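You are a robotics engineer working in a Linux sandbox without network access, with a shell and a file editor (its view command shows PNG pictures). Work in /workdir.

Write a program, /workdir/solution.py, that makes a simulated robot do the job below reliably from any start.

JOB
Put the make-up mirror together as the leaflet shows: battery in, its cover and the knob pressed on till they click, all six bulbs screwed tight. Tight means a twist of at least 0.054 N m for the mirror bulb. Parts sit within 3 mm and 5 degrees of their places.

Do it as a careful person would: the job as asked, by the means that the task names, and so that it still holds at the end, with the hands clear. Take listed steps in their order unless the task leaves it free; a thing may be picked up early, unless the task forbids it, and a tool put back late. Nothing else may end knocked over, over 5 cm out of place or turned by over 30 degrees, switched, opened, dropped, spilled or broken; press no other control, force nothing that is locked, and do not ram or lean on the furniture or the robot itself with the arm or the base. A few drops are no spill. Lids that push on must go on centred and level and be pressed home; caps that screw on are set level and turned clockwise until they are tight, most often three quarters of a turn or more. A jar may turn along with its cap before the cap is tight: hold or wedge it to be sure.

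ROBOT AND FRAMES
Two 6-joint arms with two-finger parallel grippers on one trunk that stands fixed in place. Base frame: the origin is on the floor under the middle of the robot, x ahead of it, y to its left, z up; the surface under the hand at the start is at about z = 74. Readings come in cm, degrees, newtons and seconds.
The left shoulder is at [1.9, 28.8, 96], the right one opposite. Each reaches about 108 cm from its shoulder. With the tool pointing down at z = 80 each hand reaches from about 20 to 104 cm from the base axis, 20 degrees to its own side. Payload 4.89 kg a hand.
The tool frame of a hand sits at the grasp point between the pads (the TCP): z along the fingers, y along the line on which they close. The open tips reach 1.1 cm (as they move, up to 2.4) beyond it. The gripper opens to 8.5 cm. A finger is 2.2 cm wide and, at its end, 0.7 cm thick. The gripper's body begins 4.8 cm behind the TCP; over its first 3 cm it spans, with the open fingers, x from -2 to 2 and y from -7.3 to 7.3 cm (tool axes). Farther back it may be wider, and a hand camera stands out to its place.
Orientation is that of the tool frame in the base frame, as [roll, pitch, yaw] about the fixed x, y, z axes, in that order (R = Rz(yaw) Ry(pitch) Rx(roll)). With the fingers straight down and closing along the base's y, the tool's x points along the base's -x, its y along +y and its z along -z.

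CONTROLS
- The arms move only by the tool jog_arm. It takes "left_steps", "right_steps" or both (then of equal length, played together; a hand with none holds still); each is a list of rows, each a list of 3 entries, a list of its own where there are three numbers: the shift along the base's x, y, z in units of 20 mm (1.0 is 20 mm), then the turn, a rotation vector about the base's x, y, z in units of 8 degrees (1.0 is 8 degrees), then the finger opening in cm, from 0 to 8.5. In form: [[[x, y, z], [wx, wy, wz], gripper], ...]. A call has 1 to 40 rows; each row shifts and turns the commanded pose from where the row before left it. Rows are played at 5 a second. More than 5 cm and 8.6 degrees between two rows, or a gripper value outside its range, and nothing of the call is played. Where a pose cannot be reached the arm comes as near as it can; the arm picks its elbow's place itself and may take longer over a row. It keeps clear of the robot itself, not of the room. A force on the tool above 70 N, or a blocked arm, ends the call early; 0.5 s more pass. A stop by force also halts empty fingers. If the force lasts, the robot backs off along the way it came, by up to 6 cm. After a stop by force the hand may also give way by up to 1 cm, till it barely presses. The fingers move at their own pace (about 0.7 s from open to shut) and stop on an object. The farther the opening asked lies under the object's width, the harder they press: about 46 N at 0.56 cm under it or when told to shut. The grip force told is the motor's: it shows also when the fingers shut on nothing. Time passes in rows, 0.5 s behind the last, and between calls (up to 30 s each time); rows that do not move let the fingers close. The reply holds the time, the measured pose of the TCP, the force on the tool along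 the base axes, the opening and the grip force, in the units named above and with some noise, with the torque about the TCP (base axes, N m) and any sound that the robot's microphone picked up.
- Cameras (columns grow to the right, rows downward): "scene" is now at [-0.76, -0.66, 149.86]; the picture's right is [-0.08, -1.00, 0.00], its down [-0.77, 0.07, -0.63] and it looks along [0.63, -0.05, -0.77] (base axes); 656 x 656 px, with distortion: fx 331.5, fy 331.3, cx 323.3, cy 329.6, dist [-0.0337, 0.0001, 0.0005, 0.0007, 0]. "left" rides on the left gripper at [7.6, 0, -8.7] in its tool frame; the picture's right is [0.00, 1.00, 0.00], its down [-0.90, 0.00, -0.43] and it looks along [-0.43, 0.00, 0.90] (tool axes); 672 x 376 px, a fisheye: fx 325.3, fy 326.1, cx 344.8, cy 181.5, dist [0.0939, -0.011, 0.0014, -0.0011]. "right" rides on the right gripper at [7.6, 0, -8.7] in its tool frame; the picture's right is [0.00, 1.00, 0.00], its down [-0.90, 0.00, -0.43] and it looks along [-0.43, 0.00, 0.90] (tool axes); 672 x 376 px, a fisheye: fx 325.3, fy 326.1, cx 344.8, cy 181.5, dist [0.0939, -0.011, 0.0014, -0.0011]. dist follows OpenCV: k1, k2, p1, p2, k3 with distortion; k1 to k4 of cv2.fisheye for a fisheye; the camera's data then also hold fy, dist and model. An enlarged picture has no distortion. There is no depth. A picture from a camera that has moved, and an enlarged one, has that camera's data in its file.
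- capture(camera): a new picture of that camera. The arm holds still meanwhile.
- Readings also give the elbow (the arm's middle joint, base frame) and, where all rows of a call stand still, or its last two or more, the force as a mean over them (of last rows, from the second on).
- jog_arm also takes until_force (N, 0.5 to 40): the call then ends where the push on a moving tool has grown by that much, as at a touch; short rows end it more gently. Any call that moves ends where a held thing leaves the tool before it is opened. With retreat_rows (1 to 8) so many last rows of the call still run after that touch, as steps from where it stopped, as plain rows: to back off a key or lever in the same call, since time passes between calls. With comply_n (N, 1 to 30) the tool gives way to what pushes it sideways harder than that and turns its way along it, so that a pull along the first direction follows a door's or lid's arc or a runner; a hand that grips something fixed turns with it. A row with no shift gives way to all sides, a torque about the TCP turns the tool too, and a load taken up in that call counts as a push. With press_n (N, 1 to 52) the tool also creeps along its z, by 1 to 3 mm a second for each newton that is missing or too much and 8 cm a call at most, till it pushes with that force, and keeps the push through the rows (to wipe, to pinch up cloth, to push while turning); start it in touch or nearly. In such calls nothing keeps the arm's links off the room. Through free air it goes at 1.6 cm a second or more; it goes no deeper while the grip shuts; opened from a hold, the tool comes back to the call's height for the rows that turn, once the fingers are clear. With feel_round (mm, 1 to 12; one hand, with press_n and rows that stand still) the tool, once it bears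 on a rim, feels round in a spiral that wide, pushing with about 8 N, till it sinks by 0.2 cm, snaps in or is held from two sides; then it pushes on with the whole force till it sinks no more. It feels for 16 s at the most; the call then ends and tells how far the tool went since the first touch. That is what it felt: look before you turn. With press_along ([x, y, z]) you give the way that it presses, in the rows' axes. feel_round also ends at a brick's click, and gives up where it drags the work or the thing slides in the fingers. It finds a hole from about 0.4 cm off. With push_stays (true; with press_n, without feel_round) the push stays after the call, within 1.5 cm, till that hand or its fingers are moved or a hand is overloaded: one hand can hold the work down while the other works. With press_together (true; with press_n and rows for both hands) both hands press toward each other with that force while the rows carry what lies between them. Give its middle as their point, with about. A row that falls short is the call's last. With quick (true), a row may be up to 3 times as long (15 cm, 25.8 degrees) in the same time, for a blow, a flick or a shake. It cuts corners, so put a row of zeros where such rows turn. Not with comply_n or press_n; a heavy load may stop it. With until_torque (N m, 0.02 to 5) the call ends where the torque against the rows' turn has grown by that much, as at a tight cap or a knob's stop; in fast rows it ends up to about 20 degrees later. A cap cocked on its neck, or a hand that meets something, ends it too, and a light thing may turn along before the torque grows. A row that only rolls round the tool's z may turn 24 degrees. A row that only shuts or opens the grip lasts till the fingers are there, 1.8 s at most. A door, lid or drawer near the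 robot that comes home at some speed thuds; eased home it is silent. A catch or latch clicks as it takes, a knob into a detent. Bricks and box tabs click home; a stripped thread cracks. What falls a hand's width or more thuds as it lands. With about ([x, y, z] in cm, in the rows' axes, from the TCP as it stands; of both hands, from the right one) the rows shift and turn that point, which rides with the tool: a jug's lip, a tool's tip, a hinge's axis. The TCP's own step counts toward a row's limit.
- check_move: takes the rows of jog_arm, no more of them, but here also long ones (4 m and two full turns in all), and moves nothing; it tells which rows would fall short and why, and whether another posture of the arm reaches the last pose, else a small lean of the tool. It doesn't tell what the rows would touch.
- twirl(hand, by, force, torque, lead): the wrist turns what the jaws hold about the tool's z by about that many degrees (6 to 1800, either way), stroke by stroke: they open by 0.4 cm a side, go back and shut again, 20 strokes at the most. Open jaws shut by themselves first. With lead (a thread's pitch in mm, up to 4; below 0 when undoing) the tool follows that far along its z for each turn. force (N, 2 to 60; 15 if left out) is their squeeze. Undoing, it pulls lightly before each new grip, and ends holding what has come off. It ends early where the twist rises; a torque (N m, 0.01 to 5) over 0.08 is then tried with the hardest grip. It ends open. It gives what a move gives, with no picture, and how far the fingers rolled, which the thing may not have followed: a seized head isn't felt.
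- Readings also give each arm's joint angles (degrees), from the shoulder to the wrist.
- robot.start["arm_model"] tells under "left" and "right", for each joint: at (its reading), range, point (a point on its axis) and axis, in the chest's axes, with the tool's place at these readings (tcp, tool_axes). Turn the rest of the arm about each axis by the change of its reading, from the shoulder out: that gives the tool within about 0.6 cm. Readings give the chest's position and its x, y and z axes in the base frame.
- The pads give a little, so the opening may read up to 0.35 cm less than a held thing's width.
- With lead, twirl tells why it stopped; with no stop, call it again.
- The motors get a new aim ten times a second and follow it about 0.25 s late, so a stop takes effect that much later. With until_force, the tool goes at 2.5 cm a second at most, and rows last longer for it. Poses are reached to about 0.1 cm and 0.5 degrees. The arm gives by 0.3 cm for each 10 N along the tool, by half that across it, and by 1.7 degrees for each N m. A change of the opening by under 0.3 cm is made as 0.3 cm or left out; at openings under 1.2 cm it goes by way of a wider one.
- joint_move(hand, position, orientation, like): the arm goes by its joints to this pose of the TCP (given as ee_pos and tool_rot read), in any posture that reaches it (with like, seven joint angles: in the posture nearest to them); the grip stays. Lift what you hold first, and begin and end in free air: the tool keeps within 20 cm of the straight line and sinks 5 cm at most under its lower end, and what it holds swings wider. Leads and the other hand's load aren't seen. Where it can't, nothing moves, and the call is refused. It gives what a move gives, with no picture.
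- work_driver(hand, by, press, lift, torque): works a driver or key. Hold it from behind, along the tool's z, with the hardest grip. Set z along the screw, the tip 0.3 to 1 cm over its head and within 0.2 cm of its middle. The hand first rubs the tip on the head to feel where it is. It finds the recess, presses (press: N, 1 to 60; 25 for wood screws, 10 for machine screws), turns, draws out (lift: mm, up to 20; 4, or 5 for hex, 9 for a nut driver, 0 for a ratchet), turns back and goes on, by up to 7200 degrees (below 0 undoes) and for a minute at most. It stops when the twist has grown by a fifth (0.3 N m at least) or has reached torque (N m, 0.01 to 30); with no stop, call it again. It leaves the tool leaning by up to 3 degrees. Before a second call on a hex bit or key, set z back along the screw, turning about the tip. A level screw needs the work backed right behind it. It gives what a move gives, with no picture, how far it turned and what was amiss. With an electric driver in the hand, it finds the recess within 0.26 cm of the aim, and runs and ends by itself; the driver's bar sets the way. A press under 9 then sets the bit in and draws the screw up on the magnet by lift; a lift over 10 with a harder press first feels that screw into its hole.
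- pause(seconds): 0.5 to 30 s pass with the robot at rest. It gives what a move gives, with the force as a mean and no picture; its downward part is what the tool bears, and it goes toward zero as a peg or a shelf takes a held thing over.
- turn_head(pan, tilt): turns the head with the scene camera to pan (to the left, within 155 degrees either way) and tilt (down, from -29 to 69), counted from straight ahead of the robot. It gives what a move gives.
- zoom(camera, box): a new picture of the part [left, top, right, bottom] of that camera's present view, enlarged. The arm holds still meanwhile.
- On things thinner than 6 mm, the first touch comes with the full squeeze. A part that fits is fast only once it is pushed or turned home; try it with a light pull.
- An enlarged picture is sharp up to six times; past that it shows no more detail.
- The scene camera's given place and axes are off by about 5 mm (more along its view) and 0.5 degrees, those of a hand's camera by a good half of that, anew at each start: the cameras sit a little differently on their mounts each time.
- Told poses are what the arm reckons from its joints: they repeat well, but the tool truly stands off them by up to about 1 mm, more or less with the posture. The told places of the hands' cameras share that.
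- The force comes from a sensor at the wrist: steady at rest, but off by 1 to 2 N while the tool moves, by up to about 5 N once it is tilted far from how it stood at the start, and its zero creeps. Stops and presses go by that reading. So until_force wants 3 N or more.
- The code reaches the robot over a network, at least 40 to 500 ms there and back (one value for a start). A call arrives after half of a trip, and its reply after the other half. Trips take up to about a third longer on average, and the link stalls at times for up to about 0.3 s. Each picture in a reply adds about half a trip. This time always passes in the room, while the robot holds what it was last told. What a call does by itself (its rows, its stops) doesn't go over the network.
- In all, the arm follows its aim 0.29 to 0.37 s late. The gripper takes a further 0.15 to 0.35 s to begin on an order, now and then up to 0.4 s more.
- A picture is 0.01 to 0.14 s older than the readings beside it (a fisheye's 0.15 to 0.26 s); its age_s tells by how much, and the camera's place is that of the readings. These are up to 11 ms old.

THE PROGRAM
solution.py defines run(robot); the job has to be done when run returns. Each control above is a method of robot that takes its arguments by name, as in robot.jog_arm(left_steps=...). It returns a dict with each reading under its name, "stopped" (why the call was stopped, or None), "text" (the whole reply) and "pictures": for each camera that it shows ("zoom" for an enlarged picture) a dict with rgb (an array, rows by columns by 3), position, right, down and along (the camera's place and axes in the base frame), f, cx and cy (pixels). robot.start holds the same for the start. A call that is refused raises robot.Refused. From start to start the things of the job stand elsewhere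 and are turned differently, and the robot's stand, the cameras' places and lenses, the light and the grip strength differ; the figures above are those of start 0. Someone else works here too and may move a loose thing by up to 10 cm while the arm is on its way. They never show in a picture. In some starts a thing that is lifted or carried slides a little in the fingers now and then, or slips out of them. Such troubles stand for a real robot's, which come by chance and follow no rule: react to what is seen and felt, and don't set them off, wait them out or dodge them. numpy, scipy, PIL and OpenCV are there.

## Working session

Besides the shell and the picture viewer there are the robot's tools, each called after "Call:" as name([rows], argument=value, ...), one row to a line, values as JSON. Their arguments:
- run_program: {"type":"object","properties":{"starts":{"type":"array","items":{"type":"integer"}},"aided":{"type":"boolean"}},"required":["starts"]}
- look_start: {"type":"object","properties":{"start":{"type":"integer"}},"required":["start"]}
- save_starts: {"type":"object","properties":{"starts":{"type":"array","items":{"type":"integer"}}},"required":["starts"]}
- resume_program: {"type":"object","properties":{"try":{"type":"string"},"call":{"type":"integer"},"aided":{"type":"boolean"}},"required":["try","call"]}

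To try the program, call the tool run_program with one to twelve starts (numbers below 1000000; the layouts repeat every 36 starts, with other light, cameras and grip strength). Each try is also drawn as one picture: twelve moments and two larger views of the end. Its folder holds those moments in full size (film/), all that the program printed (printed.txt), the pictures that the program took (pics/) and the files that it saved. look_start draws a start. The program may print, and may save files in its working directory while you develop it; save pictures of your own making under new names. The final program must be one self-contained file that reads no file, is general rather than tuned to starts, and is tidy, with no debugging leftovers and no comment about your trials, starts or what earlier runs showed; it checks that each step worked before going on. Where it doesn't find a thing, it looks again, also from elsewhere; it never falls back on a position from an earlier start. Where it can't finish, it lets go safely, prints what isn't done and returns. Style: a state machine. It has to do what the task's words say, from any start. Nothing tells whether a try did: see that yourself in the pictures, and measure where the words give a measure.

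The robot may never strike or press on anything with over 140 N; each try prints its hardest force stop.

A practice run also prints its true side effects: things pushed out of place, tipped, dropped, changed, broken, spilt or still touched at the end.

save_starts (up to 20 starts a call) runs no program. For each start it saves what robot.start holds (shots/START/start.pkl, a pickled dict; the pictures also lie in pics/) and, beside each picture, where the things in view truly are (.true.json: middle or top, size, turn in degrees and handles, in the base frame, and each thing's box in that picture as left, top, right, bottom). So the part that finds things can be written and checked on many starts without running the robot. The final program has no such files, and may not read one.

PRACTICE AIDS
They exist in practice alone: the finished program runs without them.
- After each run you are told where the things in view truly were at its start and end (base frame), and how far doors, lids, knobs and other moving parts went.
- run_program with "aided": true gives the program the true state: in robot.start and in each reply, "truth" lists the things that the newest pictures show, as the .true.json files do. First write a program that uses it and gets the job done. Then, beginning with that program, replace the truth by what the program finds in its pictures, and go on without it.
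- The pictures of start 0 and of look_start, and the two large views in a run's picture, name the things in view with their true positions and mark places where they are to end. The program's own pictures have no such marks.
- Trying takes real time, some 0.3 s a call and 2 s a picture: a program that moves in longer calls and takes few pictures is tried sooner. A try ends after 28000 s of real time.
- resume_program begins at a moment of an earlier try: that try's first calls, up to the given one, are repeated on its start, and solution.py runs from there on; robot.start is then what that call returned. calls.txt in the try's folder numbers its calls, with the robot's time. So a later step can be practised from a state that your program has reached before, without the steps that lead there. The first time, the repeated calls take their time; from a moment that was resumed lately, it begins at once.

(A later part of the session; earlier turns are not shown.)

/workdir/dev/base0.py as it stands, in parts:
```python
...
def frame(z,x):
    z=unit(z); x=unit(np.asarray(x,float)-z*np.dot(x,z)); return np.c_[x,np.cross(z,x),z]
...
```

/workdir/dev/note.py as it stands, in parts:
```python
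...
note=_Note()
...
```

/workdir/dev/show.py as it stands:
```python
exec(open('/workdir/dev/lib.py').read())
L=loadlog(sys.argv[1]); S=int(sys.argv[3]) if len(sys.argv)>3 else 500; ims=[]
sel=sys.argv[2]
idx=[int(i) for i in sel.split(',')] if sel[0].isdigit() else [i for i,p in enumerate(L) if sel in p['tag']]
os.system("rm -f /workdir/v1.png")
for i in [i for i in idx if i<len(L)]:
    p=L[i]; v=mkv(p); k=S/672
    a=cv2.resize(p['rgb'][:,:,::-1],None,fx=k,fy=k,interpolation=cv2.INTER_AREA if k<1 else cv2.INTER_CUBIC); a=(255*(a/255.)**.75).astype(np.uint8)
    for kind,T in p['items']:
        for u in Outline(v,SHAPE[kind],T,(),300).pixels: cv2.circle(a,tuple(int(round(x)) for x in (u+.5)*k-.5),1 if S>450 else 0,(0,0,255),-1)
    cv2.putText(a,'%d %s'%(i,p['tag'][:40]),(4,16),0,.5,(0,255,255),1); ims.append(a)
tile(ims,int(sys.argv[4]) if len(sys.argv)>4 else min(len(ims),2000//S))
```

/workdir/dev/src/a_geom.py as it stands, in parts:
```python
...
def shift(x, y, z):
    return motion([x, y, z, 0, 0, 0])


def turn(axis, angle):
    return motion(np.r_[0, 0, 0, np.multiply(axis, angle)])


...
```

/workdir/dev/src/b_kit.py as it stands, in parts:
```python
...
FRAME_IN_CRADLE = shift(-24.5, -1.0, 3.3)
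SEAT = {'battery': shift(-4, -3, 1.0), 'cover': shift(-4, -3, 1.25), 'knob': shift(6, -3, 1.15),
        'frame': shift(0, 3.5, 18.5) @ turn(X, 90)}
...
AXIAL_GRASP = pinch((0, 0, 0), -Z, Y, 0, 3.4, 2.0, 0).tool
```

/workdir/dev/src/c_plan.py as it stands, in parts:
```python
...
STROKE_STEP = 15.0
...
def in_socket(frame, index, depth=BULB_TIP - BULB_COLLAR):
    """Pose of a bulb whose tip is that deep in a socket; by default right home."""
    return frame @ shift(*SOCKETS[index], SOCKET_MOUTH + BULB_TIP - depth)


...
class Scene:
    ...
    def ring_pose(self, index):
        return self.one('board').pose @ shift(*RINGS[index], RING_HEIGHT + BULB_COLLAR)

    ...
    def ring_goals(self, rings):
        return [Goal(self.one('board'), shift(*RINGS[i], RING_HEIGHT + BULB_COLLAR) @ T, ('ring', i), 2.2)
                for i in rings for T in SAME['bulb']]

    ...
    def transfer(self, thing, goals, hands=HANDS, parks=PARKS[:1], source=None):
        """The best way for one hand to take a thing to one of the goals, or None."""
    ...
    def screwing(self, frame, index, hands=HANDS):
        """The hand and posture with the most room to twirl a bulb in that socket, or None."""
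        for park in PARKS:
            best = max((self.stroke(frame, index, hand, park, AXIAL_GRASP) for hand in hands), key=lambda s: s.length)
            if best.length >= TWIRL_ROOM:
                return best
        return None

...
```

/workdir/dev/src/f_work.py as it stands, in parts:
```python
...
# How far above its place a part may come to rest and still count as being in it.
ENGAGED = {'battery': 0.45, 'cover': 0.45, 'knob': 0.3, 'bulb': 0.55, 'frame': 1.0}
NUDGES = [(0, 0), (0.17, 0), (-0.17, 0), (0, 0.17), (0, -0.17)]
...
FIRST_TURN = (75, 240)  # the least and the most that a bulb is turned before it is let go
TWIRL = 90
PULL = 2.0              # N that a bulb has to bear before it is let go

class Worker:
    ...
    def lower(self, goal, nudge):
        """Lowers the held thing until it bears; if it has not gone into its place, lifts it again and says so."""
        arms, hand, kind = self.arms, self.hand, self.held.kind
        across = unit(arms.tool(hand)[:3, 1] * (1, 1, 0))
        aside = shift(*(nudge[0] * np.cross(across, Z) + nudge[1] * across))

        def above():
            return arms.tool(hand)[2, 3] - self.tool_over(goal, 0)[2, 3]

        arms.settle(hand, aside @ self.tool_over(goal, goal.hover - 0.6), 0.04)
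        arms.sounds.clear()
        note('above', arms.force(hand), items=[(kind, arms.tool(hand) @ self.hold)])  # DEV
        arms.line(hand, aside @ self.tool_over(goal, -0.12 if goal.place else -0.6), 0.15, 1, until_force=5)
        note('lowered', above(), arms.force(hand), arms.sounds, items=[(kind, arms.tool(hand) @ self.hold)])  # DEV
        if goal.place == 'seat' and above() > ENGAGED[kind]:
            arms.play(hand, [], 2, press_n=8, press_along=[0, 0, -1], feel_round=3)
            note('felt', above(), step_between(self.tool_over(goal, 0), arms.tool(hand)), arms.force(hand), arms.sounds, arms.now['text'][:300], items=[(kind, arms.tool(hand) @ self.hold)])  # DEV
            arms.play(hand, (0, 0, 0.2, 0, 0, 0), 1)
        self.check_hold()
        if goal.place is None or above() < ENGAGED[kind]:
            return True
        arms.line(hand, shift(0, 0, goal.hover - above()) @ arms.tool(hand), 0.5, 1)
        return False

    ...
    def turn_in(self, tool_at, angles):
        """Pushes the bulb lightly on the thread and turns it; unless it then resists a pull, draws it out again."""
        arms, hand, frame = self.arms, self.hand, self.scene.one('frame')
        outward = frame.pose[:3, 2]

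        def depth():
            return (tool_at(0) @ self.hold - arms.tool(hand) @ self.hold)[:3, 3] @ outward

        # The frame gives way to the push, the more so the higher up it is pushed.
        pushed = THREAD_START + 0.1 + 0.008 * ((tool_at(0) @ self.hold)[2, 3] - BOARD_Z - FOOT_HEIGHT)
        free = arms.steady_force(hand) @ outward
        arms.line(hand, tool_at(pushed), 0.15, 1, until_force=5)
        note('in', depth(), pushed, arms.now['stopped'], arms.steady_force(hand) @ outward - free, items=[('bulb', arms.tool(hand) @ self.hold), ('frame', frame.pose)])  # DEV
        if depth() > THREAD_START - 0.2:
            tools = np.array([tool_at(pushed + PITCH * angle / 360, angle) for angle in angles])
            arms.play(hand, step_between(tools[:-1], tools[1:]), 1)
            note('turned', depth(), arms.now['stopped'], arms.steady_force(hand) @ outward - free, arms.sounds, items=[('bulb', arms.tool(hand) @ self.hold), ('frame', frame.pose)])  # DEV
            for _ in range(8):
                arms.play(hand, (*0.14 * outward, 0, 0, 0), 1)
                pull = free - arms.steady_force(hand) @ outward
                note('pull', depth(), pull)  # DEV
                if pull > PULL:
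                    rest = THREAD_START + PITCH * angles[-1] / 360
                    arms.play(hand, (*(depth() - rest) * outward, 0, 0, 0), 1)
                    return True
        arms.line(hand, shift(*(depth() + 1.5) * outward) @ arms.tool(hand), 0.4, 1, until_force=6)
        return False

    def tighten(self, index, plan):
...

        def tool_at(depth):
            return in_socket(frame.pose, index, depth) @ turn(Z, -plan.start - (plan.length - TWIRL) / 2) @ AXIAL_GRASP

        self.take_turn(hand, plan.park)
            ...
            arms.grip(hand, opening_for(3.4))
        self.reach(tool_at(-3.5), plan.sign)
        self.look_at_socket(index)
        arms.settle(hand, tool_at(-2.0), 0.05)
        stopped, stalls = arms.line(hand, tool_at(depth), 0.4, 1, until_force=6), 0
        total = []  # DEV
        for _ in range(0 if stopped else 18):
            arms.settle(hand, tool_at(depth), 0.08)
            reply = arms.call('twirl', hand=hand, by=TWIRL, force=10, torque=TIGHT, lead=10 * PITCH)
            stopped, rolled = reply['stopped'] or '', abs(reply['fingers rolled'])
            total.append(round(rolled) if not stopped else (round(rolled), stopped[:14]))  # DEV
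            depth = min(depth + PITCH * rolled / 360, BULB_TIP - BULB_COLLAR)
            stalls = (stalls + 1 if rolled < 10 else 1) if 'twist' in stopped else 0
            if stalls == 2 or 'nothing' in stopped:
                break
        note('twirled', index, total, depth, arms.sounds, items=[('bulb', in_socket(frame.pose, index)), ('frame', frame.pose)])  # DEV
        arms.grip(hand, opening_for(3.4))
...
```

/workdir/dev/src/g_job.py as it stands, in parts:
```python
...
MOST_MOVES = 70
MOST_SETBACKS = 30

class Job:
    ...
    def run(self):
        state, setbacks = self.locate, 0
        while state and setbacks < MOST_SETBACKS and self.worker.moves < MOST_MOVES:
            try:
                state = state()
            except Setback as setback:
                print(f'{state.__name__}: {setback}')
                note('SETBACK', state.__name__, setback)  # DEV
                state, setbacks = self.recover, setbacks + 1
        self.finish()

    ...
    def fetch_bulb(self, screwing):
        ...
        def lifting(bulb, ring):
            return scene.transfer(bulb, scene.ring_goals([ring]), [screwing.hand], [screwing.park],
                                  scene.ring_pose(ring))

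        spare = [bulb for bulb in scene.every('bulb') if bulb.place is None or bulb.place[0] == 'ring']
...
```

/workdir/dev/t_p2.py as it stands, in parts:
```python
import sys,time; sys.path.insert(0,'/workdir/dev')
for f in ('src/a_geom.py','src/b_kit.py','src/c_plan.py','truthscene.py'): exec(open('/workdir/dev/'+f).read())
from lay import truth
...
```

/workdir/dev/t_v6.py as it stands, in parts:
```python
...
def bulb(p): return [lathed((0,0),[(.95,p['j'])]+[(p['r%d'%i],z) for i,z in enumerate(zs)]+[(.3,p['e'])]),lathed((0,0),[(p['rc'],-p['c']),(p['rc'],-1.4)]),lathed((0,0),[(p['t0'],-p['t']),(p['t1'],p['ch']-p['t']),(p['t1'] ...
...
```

```bash
cd /workdir; grep -v "recognise" runs/017*/notes.txt | cut -c1-210 | head -150
```

```text
9 c6 board 0.75 [54.14 17.96 74.80]@-90
28 c12 calibrate right 0.87 [-0.06 0.16 0.25 0.03 0.03 0.00] |foo err [-0.09 0.05 -0.00] tilt 0/0
50 c19 calibrate left 0.87 [0.09 0.05 -0.31 -0.03 0.00 -0.05] |foo err [-0.06 -0.03 -0.00] tilt 0/0
55 c21 survey [8.00 -3.00] #0
67 c31 survey [33.00 2.00] #9
72 c35 survey [20.00 14.00] #12
72 c37 things |foo err [-0.06 -0.03 -0.00] tilt 0/0 |fra err [-0.06 -0.05 -0.00] tilt 0/0 |lea err [-0.32 0.22 0.00] tilt 0/0 |bat err [-0.01 0.01 0.00] tilt 0/0 |bul err [-0.03 0.01 -0.03] tilt 90/83 |bul err 
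72 c37 take battery left 0.21 0.00 1.00 -20.00 seat
89 c42 again battery 0.85 [-0.13 -0.06 0.00 0.00 0.00 0.06] |bat err [-0.14 -0.05 0.00] tilt 0/0 #15
96 c45 gripped battery 3.20 48.20 [-0.50 0.40 0.70]
102 c48 held battery 0.77 0.77 [-0.02 0.07 -0.00 0.01 0.07 0.15] [0.06 0.07 -0.13 0.01 1.57 0.14] |bat err [-0.10 0.04 0.04] tilt 0/0 |bat err [-0.10 -0.04 0.17] tilt 0/1 #16
102 c48 base foot 0.77 [-0.05 0.04 0.00 0.00 0.00 -0.07] |foo err [-0.11 0.01 -0.00] tilt 0/0 #17
108 c52 above [0.80 0.50 0.00] |bat err [-0.07 0.09 -0.02] tilt 0/0
111 c53 lowered 0.22 [0.20 0.40 0.50] [] |bat err [-0.04 0.11 0.02] tilt 0/0
116 c55 let go [0.20 0.10 -0.20] [] |bat err [-0.10 0.12 -0.20] tilt 0/0
116 c56 placed battery 0.87 0.41 [0.05 -0.11 0.39 -2.36 0.27 -0.28] |bat err [-0.05 0.00 0.19] tilt 0/2 #18
116 c56 take cover right 0.32 0.00 1.00 -20.00 seat
130 c61 again cover 0.81 [0.20 0.10 0.06 -0.33 -0.18 0.31] |cov err [-0.01 0.06 0.02] tilt 6/5 #19
138 c65 gripped cover 4.68 48.00 [0.00 1.00 0.70]
144 c68 held cover 0.75 0.75 [-0.08 -0.08 -0.01 -0.01 -0.10 -0.03] [-0.07 -0.08 -0.04 -0.01 -0.04 -0.05] |cov err [-0.05 -0.03 0.01] tilt 0/0 |cov err [-0.05 -0.01 0.04] tilt 0/0 #20
144 c68 base foot 0.84 [0.05 -0.02 0.00 0.00 0.00 0.38] |foo err [-0.07 -0.01 -0.00] tilt 0/0 #21
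150 c72 above [0.70 0.00 -0.40] |cov err [0.01 -0.07 -0.01] tilt 0/0
153 c73 lowered 0.11 [-0.50 -0.10 3.00] [] |cov err [-0.09 0.03 -0.04] tilt 0/0
158 c75 let go [0.10 -0.10 0.10] [] |cov err [-0.08 -0.02 -0.15] tilt 0/0
158 c76 placed cover 0.79 0.17 [0.03 0.06 0.16 -0.33 0.12 -0.10] |cov err [-0.05 0.03 0.01] tilt 0/0 #22
167 c80 touch [-0.01 0.01 0.10 0.40 0.10 -0.09] [0.00 0.40 1.30] []
169 c81 press 14 [-0.00 0.03 0.05 0.40 -0.10 -0.09] [-0.80 -3.10 13.70] []
171 c82 press 23 [0.01 -0.01 -0.04 0.30 -0.10 -0.09] [-3.00 -6.30 22.60] ['heard: snap']
173 c84 take knob left 0.10 0.00 1.00 -20.00 seat
189 c89 again knob 0.75 [-0.01 -0.08 0.00 0.00 0.00 0.00] |kno err [-0.05 -0.13 0.05] tilt 0/0 #23
196 c92 gripped knob 2.57 48.70 [-0.40 1.00 1.20]
201 c95 held knob 0.76 0.77 [0.02 0.01 0.01 0.00 0.03 -0.00] [-0.01 0.01 0.06 0.00 0.38 0.00] |kno err [-0.05 -0.13 0.00] tilt 0/0 |kno err [-0.04 -0.17 -0.05] tilt 0/0 #24
201 c95 base foot 0.85 [0.05 -0.03 0.00 0.00 0.00 -0.18] |foo err [-0.02 -0.04 -0.00] tilt 0/0 #25
207 c99 above [0.60 0.00 0.30] |kno err [0.03 -0.09 0.01] tilt 0/0
211 c100 lowered -0.01 [-0.20 0.40 3.00] [] |kno err [0.05 -0.08 -0.06] tilt 0/0
215 c102 let go [0.20 0.60 -0.40] [] |kno err [-0.02 -0.04 -0.05] tilt 0/0
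215 c103 placed knob 0.79 0.09 [0.05 -0.03 0.07 -0.32 0.07 0.07] |kno err [0.03 -0.08 0.02] tilt 0/0 #26
224 c107 touch [0.03 0.00 0.03 0.12 -0.08 -0.21] [0.10 0.20 1.10] []
226 c108 press 14 [0.04 -0.02 0.01 0.12 -0.08 -0.21] [-3.60 1.90 15.70] []
228 c109 press 23 [0.04 -0.03 -0.00 0.12 -0.08 -0.21] [-5.10 2.70 23.00] []
230 c110 press 32 [0.01 0.00 -0.13 0.12 -0.08 -0.11] [-7.80 3.80 30.70] ['heard: snap']
232 c112 take bulb left 0.35 0.05 1.00 -20.00 ('ring', 4)
243 c115 again bulb 0.72 [0.01 0.09 -0.00 -1.51 0.37 0.74] |bul err [-0.01 0.09 -0.01] tilt 90/85 #27
250 c118 gripped bulb 3.31 18.20 [-1.80 1.70 -3.40]
259 c121 held bulb 0.49 0.50 [0.08 0.00 0.05 -0.45 1.81 0.02] [0.07 0.00 0.06 -0.30 2.52 0.17] |bul err [-0.01 -0.03 0.01] tilt 5/2 |bul err [-0.01 -0.03 0.00] tilt 5/2 #28
259 c121 base board 0.73 [0.10 0.06 0.00 0.00 0.00 -0.02] #29
264 c125 above [-1.60 0.90 -2.60] |bul err [0.02 -0.03 0.01] tilt 3/0
267 c126 lowered 1.00 [-2.50 -0.90 -0.60] [] |bul err [-0.02 -0.02 0.08] tilt 3/0
270 c129 held bulb 0.52 0.52 [0.01 0.03 -0.01 0.07 1.48 0.22] [0.01 0.03 -0.02 0.06 1.57 0.21] |bul err [-0.00 -0.06 -0.01] tilt 3/1 |bul err [-0.00 -0.05 -0.01] tilt 3/1 #30
270 c129 base board 0.75 [0.04 -0.01 0.00 0.00 0.00 -0.04] #31
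275 c133 above [-1.40 1.20 -2.10] |bul err [0.02 0.03 0.03] tilt 1/0
279 c134 lowered 0.04 [-1.90 1.60 0.20] [] |bul err [-0.01 -0.02 0.02] tilt 1/0
283 c136 let go [-1.60 1.10 -3.00] [] |bul err [0.02 0.01 -0.02] tilt 0/0
283 c137 placed bulb 0.56 0.07 [-0.04 -0.06 0.02 -1.18 0.40 0.05] |bul err [-0.03 -0.07 -0.00] tilt 0/1 #32
283 c137 take bulb right 0.37 0.05 1.00 -20.00 ('ring', 2)
298 c141 again bulb 0.68 [-0.03 -0.01 -0.08 -1.56 0.37 0.16] |bul err [-0.03 -0.01 -0.02] tilt 90/88 #33
305 c144 gripped bulb 3.39 18.40 [0.10 -1.00 0.90]
314 c147 held bulb 0.50 0.44 [-0.05 0.11 0.09 -0.60 1.09 0.46] [-0.04 0.08 0.05 -1.15 1.17 0.90] |bul err [-0.13 0.07 -0.01] tilt 2/1 |bul err [-0.10 0.04 0.01] tilt 2/1 #34
314 c147 base board 0.78 [-0.26 0.05 0.00 0.00 0.00 0.21] #35
316 c148 above [0.70 -0.90 1.10] |bul err [-0.16 0.12 -0.03] tilt 1/0
320 c149 lowered 0.02 [-0.20 -0.60 4.50] [] |bul err [-0.17 0.09 0.01] tilt 1/0
324 c151 let go [0.00 -0.20 0.60] [] |bul err [-0.14 0.15 -0.02] tilt 0/0
324 c152 placed bulb 0.67 0.06 [-0.01 -0.05 0.03 1.14 0.23 0.09] |bul err [-0.16 0.11 0.01] tilt 0/1 #36
324 c152 take bulb right 0.43 0.05 1.00 -20.00 ('ring', 2)
334 c155 again bulb 0.71 [-0.00 -0.01 -0.08 -2.30 -2.85 1.67] |bul err [-0.04 0.03 0.01] tilt 90/88 #37
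341 c158 gripped bulb 3.35 17.90 [0.20 -0.30 1.50]
349 c161 held bulb 0.54 0.54 [-0.06 0.10 0.03 -0.35 1.66 0.19] [-0.07 0.09 0.04 -0.32 2.15 0.35] |bul err [-0.09 0.09 0.06] tilt 2/1 |bul err [-0.08 0.10 0.06] tilt 2/2 #38
349 c161 base board 0.80 [0.00 -0.02 0.00 0.00 0.00 0.06] #39
355 c165 above [-0.70 -0.50 0.60] |bul err [-0.11 0.06 0.23] tilt 1/0
358 c166 lowered 0.24 [-0.20 -0.50 1.70] [] |bul err [-0.11 0.09 0.22] tilt 1/0
362 c168 let go [-0.60 -0.50 0.10] [] |bul err [-0.11 -0.06 -0.02] tilt 0/0
362 c169 placed bulb 0.59 0.12 [0.03 0.12 0.00 1.01 -0.93 -0.04] |bul err [-0.07 0.08 -0.02] tilt 0/1 #40
362 c169 take bulb right 0.49 0.05 1.00 -20.00 ('ring', 1)
371 c172 again bulb 0.71 [-0.02 0.05 -0.06 -1.46 -0.98 0.13] |bul err [-0.02 0.05 -0.01] tilt 92/89 #41
378 c175 gripped bulb 3.31 18.20 [-0.10 -1.10 0.90]
387 c178 held bulb 0.46 0.45 [-0.09 0.10 0.02 -0.39 1.43 0.23] [-0.11 0.09 0.04 -0.64 1.76 0.29] |bul err [-0.12 0.07 -0.02] tilt 2/1 |bul err [-0.12 0.09 -0.03] tilt 2/1 #42
387 c178 base board 0.72 [0.01 0.06 0.00 0.00 0.00 0.07] #43
390 c180 above [-0.10 -0.40 0.50] |bul err [-0.08 0.13 0.07] tilt 1/0
394 c181 lowered 0.01 [0.20 0.10 3.20] [] |bul err [-0.07 0.13 -0.01] tilt 1/0
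398 c183 let go [-0.10 -0.90 0.10] [] |bul err [-0.09 0.11 -0.02] tilt 0/0
398 c184 placed bulb 0.49 0.05 [0.00 -0.04 0.04 0.23 0.09 0.11] |bul err [-0.09 0.08 0.02] tilt 0/0 #44
398 c184 take bulb right 0.81 0.15 1.00 -20.00 ('ring', 0)
408 c187 again bulb 0.73 [0.12 0.07 0.06 -2.91 3.83 -0.01] |bul err [-0.08 0.02 -0.03] tilt 90/85 #45
416 c191 gripped bulb 3.31 17.90 [-0.90 -0.60 -0.10]
425 c194 held bulb 0.60 0.61 [0.05 0.05 0.07 0.23 3.11 -0.05] [0.04 0.05 0.09 0.22 3.46 -0.09] |bul err [0.00 0.08 0.01] tilt 4/2 |bul err [0.02 0.08 0.00] tilt 4/3 #46
425 c194 base board 0.75 [0.00 -0.07 0.00 0.00 0.00 0.14] #47
430 c198 above [-0.90 -0.90 -0.40] |bul err [0.05 0.03 -0.00] tilt 1/0
433 c199 lowered -0.01 [1.10 -1.70 1.60] [] |bul err [-0.04 0.06 -0.03] tilt 1/0
438 c201 let go [-1.00 -1.30 -0.30] [] |bul err [0.02 0.06 -0.02] tilt 0/0
438 c202 placed bulb 0.73 0.04 [0.03 0.02 0.02 -0.29 -0.23 -0.06] |bul err [0.05 0.07 0.00] tilt 0/0 #48
438 c202 take bulb right 3.09 2.05 1.00 -20.00 None
448 c205 again bulb 0.82 [-0.02 0.03 -0.01 -1.07 -0.44 -1.07] |bul err [-0.16 -0.04 -0.03] tilt 90/88 #49
455 c208 gripped bulb 3.31 18.00 [0.10 0.20 0.10]
461 c211 held bulb 0.63 0.61 [0.03 0.03 -0.02 0.11 1.48 0.28] [0.07 0.03 -0.10 0.13 6.08 0.39] |bul err [-0.12 -0.05 -0.00] tilt 92/91 |bul err [-0.08 -0.09 0.13] tilt 92/95 #50
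466 c215 above [-0.10 0.10 0.20] |bul err [-0.14 0.02 -0.06] tilt 90/90
469 c216 lowered -0.02 [-0.30 0.40 1.00] [] |bul err [-0.12 -0.04 -0.02] tilt 90/90
473 c218 let go [0.10 0.20 0.20] [] |bul err [-0.08 -0.37 0.00] tilt 90/89
473 c218 take bulb left 1.62 0.35 -1.00 -20.00 ('ring', 3)
490 c222 again bulb 0.71 [-0.01 0.29 -0.05 -0.38 1.00 -0.06] |bul err [-0.09 -0.09 -0.07] tilt 90/88 #51
500 c227 gripped bulb 3.35 17.80 [0.40 1.00 2.20]
512 c231 held bulb 0.54 0.54 [0.14 0.02 -0.08 -0.41 1.04 0.52] [0.16 0.02 -0.11 -0.38 1.14 0.51] |bul err [-0.03 0.02 -0.01] tilt 1/1 |bul err [-0.05 0.04 -0.01] tilt 1/1 #52
512 c231 base board 0.63 [0.16 0.02 0.00 0.00 0.00 -0.52] #53
518 c235 above [-0.60 2.70 0.20] |bul err [-0.11 0.08 0.01] tilt 0/0
521 c236 lowered 0.01 [-0.90 2.60 0.70] [] |bul err [-0.10 -0.01 -0.01] tilt 0/0
526 c238 let go [-0.70 2.40 -0.30] [] |bul err [-0.07 0.05 -0.02] tilt 0/0
526 c239 placed bulb 0.49 0.06 [-0.04 0.03 -0.03 -0.25 0.02 -0.08] |bul err [-0.11 0.08 -0.05] tilt 0/0 #54
526 c239 take frame left 2.71 0.00 1.00 -20.00 seat
536 c242 again frame 0.80 [0.00 -0.04 0.00 0.00 0.00 -0.09] |fra err [-0.05 -0.08 -0.00] tilt 0/0 #55
544 c245 gripped frame 3.98 48.20 [-2.20 -0.40 -0.90]
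546 c247 held frame 0.75 0.76 [-0.03 0.07 -0.07 0.01 0.19 0.08] [-0.00 0.07 -0.09 0.00 0.13 0.08] |fra err [-0.07 -0.12 -0.01] tilt 0/0 |fra err [-0.04 -0.13 0.01] tilt 0/0 #56
562 c250 held frame 0.41 0.78 [0.29 -0.05 0.03 0.01 -0.10 -0.25] [0.31 -0.05 1.30 0.01 -5.92 -0.22] |fra err [-1.04 -0.02 0.15] tilt 84/89 |fra err [-0.17 -0.03 -0.08] tilt 84/84 #57
562 c250 base foot 0.00 [0.00 0.00 0.00 0.00 0.00 0.00] |foo err [-0.02 -0.04 -0.00] tilt 0/0 #58
565 c252 held frame 0.79 0.79 [-0.03 -0.06 -0.02 0.01 0.07 -0.17] [-0.02 -0.06 -0.03 0.00 0.07 -0.17] |fra err [-0.11 -0.05 -0.05] tilt 90/90 |fra err [-0.12 -0.05 -0.04] tilt 90/90 #59
565 c252 base foot 0.00 [0.00 0.00 0.00 0.00 0.00 0.00] |foo err [-0.02 -0.04 -0.00] tilt 0/0 #60
568 c254 above [-0.60 3.90 -0.70] |fra err [-0.11 -0.05 -0.12] tilt 90/89
571 c255 lowered 1.51 [-0.60 3.50 -1.00] [] |fra err [-0.09 -0.03 -0.09] tilt 90/89
585 c256 felt -1.58 [-0.14 0.04 -1.58 -0.07 -0.68 0.07] [0.10 3.80 0.80] [] clock: 585.7
left_ee_pos: [57.75, 17.99, 81.53]
left_tool_rot: [-179.7, -81.4, -0.1]
left_ft_force: [0.1, 3.8, 0.8]
left_mean force: [-2.77, 3.78, 3.78]
left_wrist_torque: [0.0, 0.28, -0.43]
left_opening: 3.98
left_gripper_force: 48.2
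left_joint angles: [19.5, 32.2, 0.0, 128.1, 61.2, -109.5, 3.0]
le |fra err [-0.18 0.01 -0.08] tilt 90/90
591 c259 let go [0.00 3.90 2.90] [] |fra err [-0.02 -0.04 -0.00] tilt 90/89
591 c260 placed frame 0.76 0.08 [-0.07 0.04 -0.05 0.08 -0.14 0.22] |fra err [-0.08 -0.00 -0.05] tilt 90/90 #61
591 c260 take bulb left 0.00 0.00 1.00 -20.00 ('ring', 3)
603 c264 again bulb 0.81 [-0.06 0.00 0.00 -0.26 0.09 0.00] |bul err [-0.13 0.04 -0.02] tilt 0/0 #62
610 c267 gripped bulb 3.35 18.10 [0.00 0.50 2.50]
612 c268 stroke 0 -1.00 300.00 330.00
621 c271 held bulb 0.63 0.63 [-0.05 -0.02 -0.11 1.62 0.42 0.06] [-0.02 -0.02 -0.15 1.64 0.20 0.12] |bul err [-0.03 -0.01 -0.05] tilt 89/88 |bul err [-0.07 0.01 -0.06] tilt 89/88 #63
621 c271 socket 0 0.65 [0.08 0.02 -0.04 0.02 -0.29 0.04] |fra err [0.04 -0.03 -0.03] tilt 90/90 #64
621 c271  |fra err [0.04 -0.03 -0.03] tilt 90/90 #65
632 c278 in 0.40 0.54 stopped in row 10 (left hand): the force on the tool changed by as much as was asked; the commanded pose now lies on the row's line, as far along as the tool got 1.37 |bul err [-0.03 -0.09
641 c280 turned 0.65 None 3.41 [] |bul err [-0.06 0.04 0.09] tilt 90/90 |fra err [-0.06 -0.03 -0.03] tilt 90/90
644 c282 pull 0.55 -0.15
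646 c284 pull 0.54 1.70
649 c286 pull 0.43 2.88
661 c292 socket 0 0.71 [-0.19 -0.01 -0.06 -0.02 0.20 0.55] |fra err [-0.06 -0.02 -0.10] tilt 90/90 #66
661 c292  |fra err [-0.06 -0.02 -0.10] tilt 90/90 #67
785 c316 twirled 0 [90, 90, 90, 90, 90, 90, 90, (7, 'the twist at t'), (0, 'the twist at t')] 1.08 [] |bul err [-0.21 -0.06 -0.10] tilt 90/90 |fra err [-0.06 -0.02 -0.10] tilt 90/90
788 c319 placed bulb 0.78 0.06 [0.02 0.04 0.04 -0.08 0.85 -0.55] |bul err [-0.19 -0.03 -0.08] tilt 90/89 #68
788 c319 take bulb left 1.40 1.40 1.00 -20.00 ('ring', 4)
799 c322 again bulb 0.76 [-0.13 -0.03 0.00 0.08 -0.06 -0.00] |bul err [-0.11 -0.02 -0.02] tilt 0/0 #69
799 c322 SETBACK screw_bulbs the bulb lies differently from what was planned for
799 c322 take bulb left 1.40 1.40 1.00 -20.00 ('ring', 4)
803 c325 again bulb 0.76 [-0.01 0.00 0.00 0.00 0.06 0.00] |bul err [-0.13 -0.02 -0.01] tilt 0/0 #70
803 c325 SETBACK screw_bulbs the bulb lies differently from what was planned for
```

View /workdir/runs/017_start9/film.png

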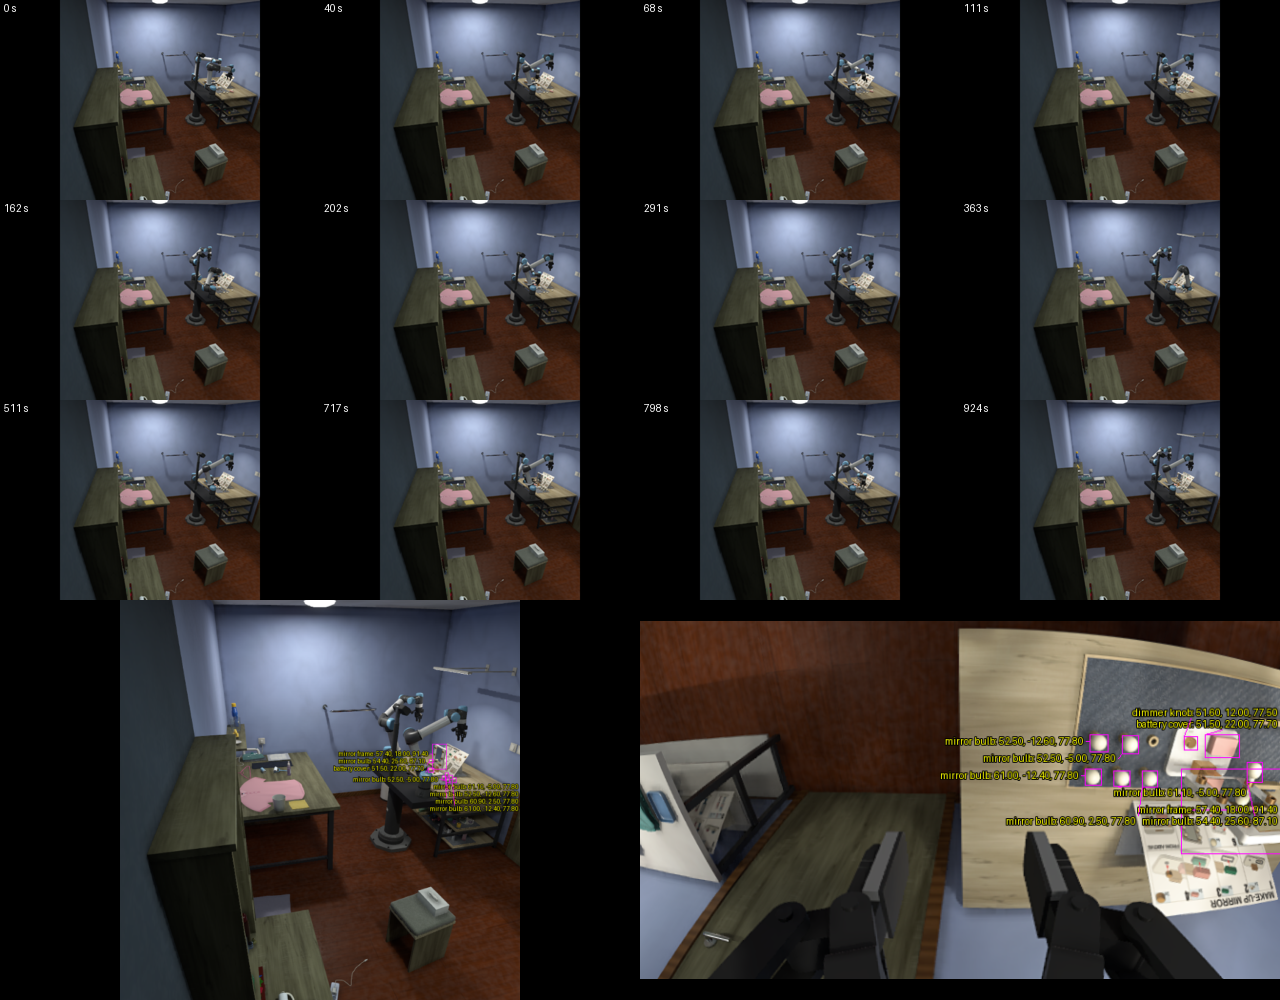

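```bash
cd /workdir; for d in runs/009* runs/010* runs/011* runs/015* runs/017*; do echo $d $(stat -c '%w %y' $d | cut -c12-19,48-55) $(stat -c %y $d/film.png | cut -c12-19) $(tail -1 $d/calls.txt | cut -c1-60); done; tail -2 runs/017*/notes.txt; ls runs/017*; ls runs/017*/pics | wc -l; sed -n 286,320p runs/017*/calls.txt | cut -c1-150
```

```text
runs/009_start0 11:01:2011:03:16 00:00:00 51 143.1 s zoom
runs/009_start13 11:01:2011:03:16 00:00:00 51 147.3 s zoom
runs/010_start1 11:04:2511:06:22 00:00:00 47 127.9 s zoom
runs/010_start11 11:04:2511:06:38 00:00:00 49 149.8 s zoom
runs/010_start12 11:04:0211:06:09 00:00:00 52 139.8 s zoom
runs/010_start16 11:04:4711:07:01 00:00:00 52 155.1 s zoom
runs/010_start2 11:04:2411:06:31 00:00:00 52 141.0 s zoom
runs/010_start3 11:04:0211:06:06 00:00:00 52 134.8 s zoom
runs/010_start4 11:04:4611:06:45 00:00:00 52 132.0 s zoom
runs/010_start5 11:04:0311:06:15 00:00:00 50 148.7 s zoom
runs/010_start6 11:04:2511:06:25 00:00:00 47 135.2 s zoom
runs/010_start9 11:04:0311:06:12 00:00:00 53 144.3 s zoom
runs/011_start9 11:26:5411:36:04 00:00:00 170 355.4 s capture
runs/015_start9 12:39:4412:49:03 00:00:00 267 704.7 s jog_arm
runs/017_start9 13:07:2013:25:59 00:00:00 411 924.0 s jog_arm
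916 c409 SETBACK screw_bulbs the bulb lies differently from what was planned for
924 c411 end cpu 48
calls.txt
film
film.png
log.pkl
notes.txt
pics
printed.txt
solution.py
states.pkl
194
286 649.2 s jog_arm
287 650.4 s jog_arm
288 652.4 s jog_arm
289 654.6 s jog_arm
290 661.1 s jog_arm
291 661.2 s capture
292 661.4 s zoom
293 663.1 s jog_arm
294 664.3 s jog_arm
295 665.5 s jog_arm
296 666.7 s jog_arm
297 669.1 s jog_arm
298 677.7 s twirl
299 681.3 s jog_arm
300 682.5 s jog_arm
301 683.7 s jog_arm
302 691.9 s twirl
303 695.5 s jog_arm
304 704.4 s twirl
305 708.0 s jog_arm
306 716.6 s twirl
307 720.2 s jog_arm
308 728.9 s twirl
309 732.5 s jog_arm
310 741.1 s twirl
311 744.7 s jog_arm
312 753.0 s twirl
313 756.6 s jog_arm
314 770.3 s twirl
315 771.7 s jog_arm
316 785.1 s twirl
317 786.7 s jog_arm
318 788.9 s jog_arm
319 789.0 s zoom
320 798.3 s jog_arm
```

```bash
cd /workdir; grep -i "bat" runs/011*/notes.txt | grep -v "things\|recog" | cut -c1-200; python dev/show.py 017 17,18,21,22 640 2
```

```text
85 c42 again battery 0.82 [-0.65 0.20 -0.08 -6.91 -14.56 -0.33] |bat err [-0.60 0.22 -0.08] tilt 0/16 #16
93 c45 gripped battery 3.20 49.30 [-0.30 0.80 0.80]
98 c48 held battery 0.73 [0.21 0.08 0.14 0.03 -3.73 0.46] |bat err [-0.10 0.35 -0.02] tilt 16/3 #17
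103 c53 held battery 0.77 [-0.01 -0.00 0.12 -0.03 -2.16 0.40] |bat err [-0.10 0.45 -0.19] tilt 12/2 #19
111 c59 above [-0.01 0.03 1.11 0.09 0.09 0.02] [0.10 3.20 0.30] |bat err [-0.12 0.43 -0.19] tilt 10/0
```

View /workdir/v1.png

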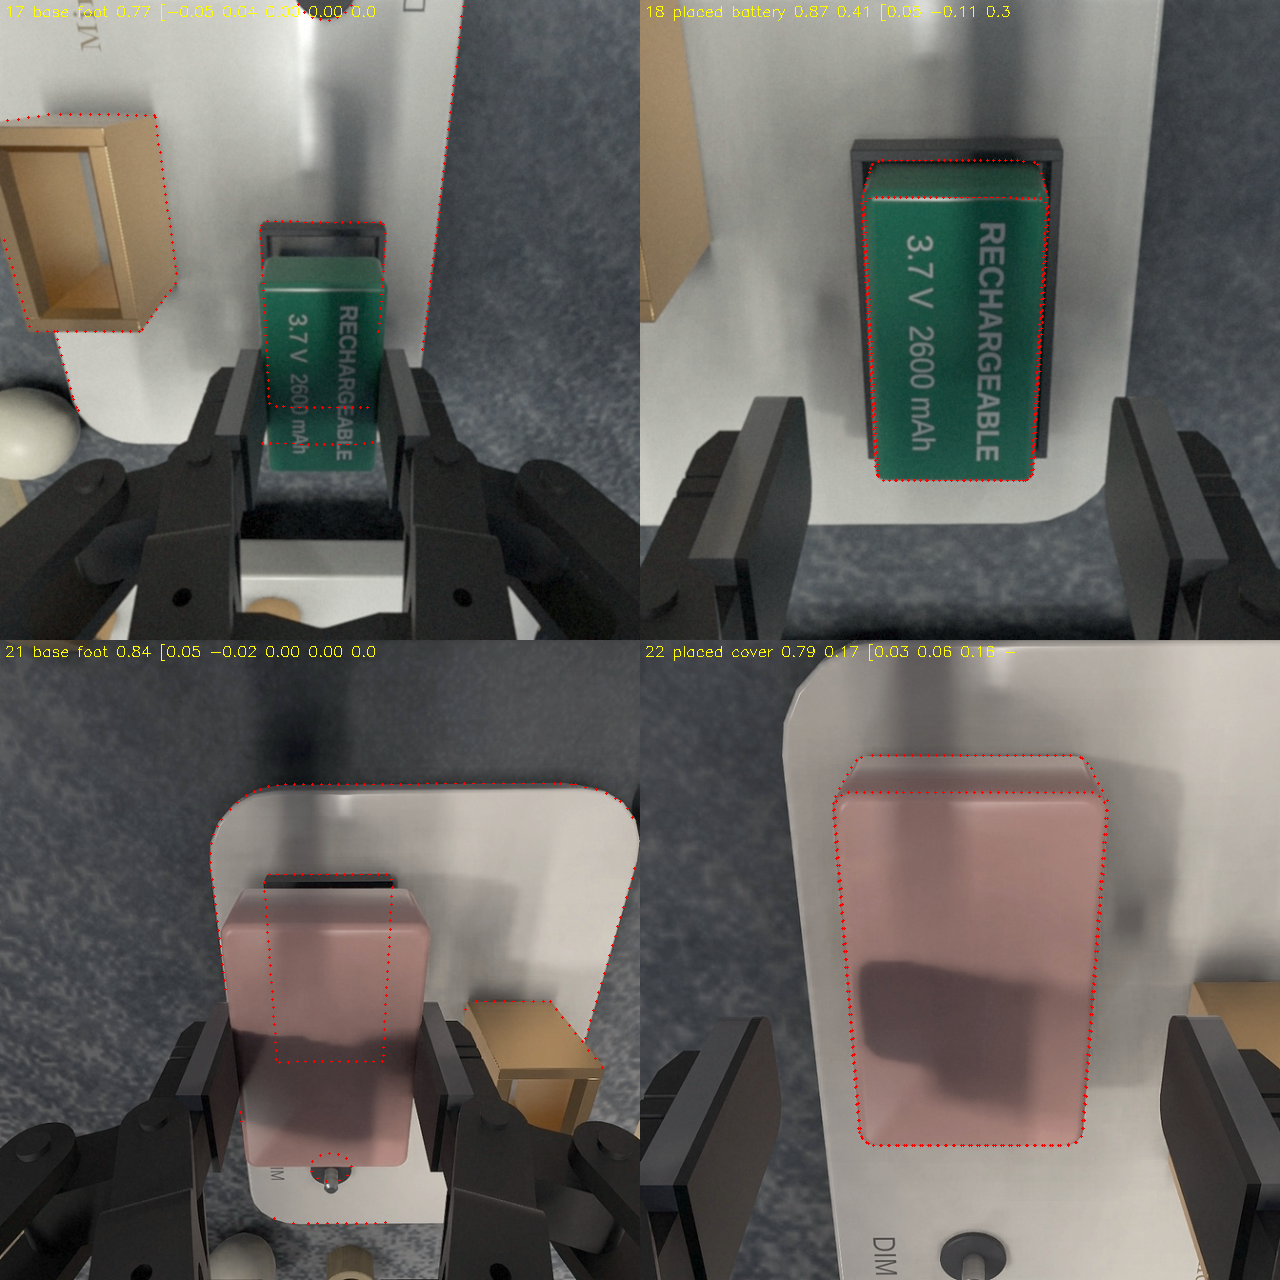

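```bash
cd /workdir/dev/src; python - <<'EOF'
s=open('g_job.py').read()
s=s.replace('''            return scene.transfer(bulb, scene.ring_goals([ring]), [screwing.hand], [screwing.park],
                                  scene.ring_pose(ring))
''','''            source = bulb.pose if bulb.place == ('ring', ring) else scene.ring_pose(ring)
            return scene.transfer(bulb, scene.ring_goals([ring]), [screwing.hand], [screwing.park], source)
''')
s=s.replace('''                print(f'{state.__name__}: {setback}')
''','''                if setbacks < 3: print(f'{state.__name__}: {setback}'[:90])  # DEV
''')
s=s.replace("MOST_SETBACKS = 30","MOST_SETBACKS = 12")
open('g_job.py','w').write(s)
s=open('b_kit.py').read()
s=s.replace("SEAT = {'battery': shift(-4, -3, 1.0)","SEAT = {'battery': shift(-4, -3, 1.2)")
open('b_kit.py','w').write(s)
s=open('f_work.py').read()
s=s.replace("ENGAGED = {'battery': 0.45,","ENGAGED = {'battery': 0.3,")
s=s.replace("TWIRL = 90\n","")
s=s.replace('''        def tool_at(depth):
            return in_socket(frame.pose, index, depth) @ turn(Z, -plan.start - (plan.length - TWIRL) / 2) @ AXIAL_GRASP
''','''        angle = min(plan.length - 2 * STROKE_STEP, 120)

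        def tool_at(depth):
            return in_socket(frame.pose, index, depth) @ turn(Z, -plan.start - (plan.length - angle) / 2) @ AXIAL_GRASP
''').replace("by=TWIRL,","by=float(angle),")
s=s.replace("note('in', depth(), pushed, arms.now['stopped'], ","note('in', depth(), pushed, bool(arms.now['stopped']), ")
s=s.replace("arms.sounds, arms.now['text'][:300], items","arms.sounds, items")
open('f_work.py','w').write(s)
EOF
cd /workdir; dev/build.sh
```

```text
2104 solution.py
```

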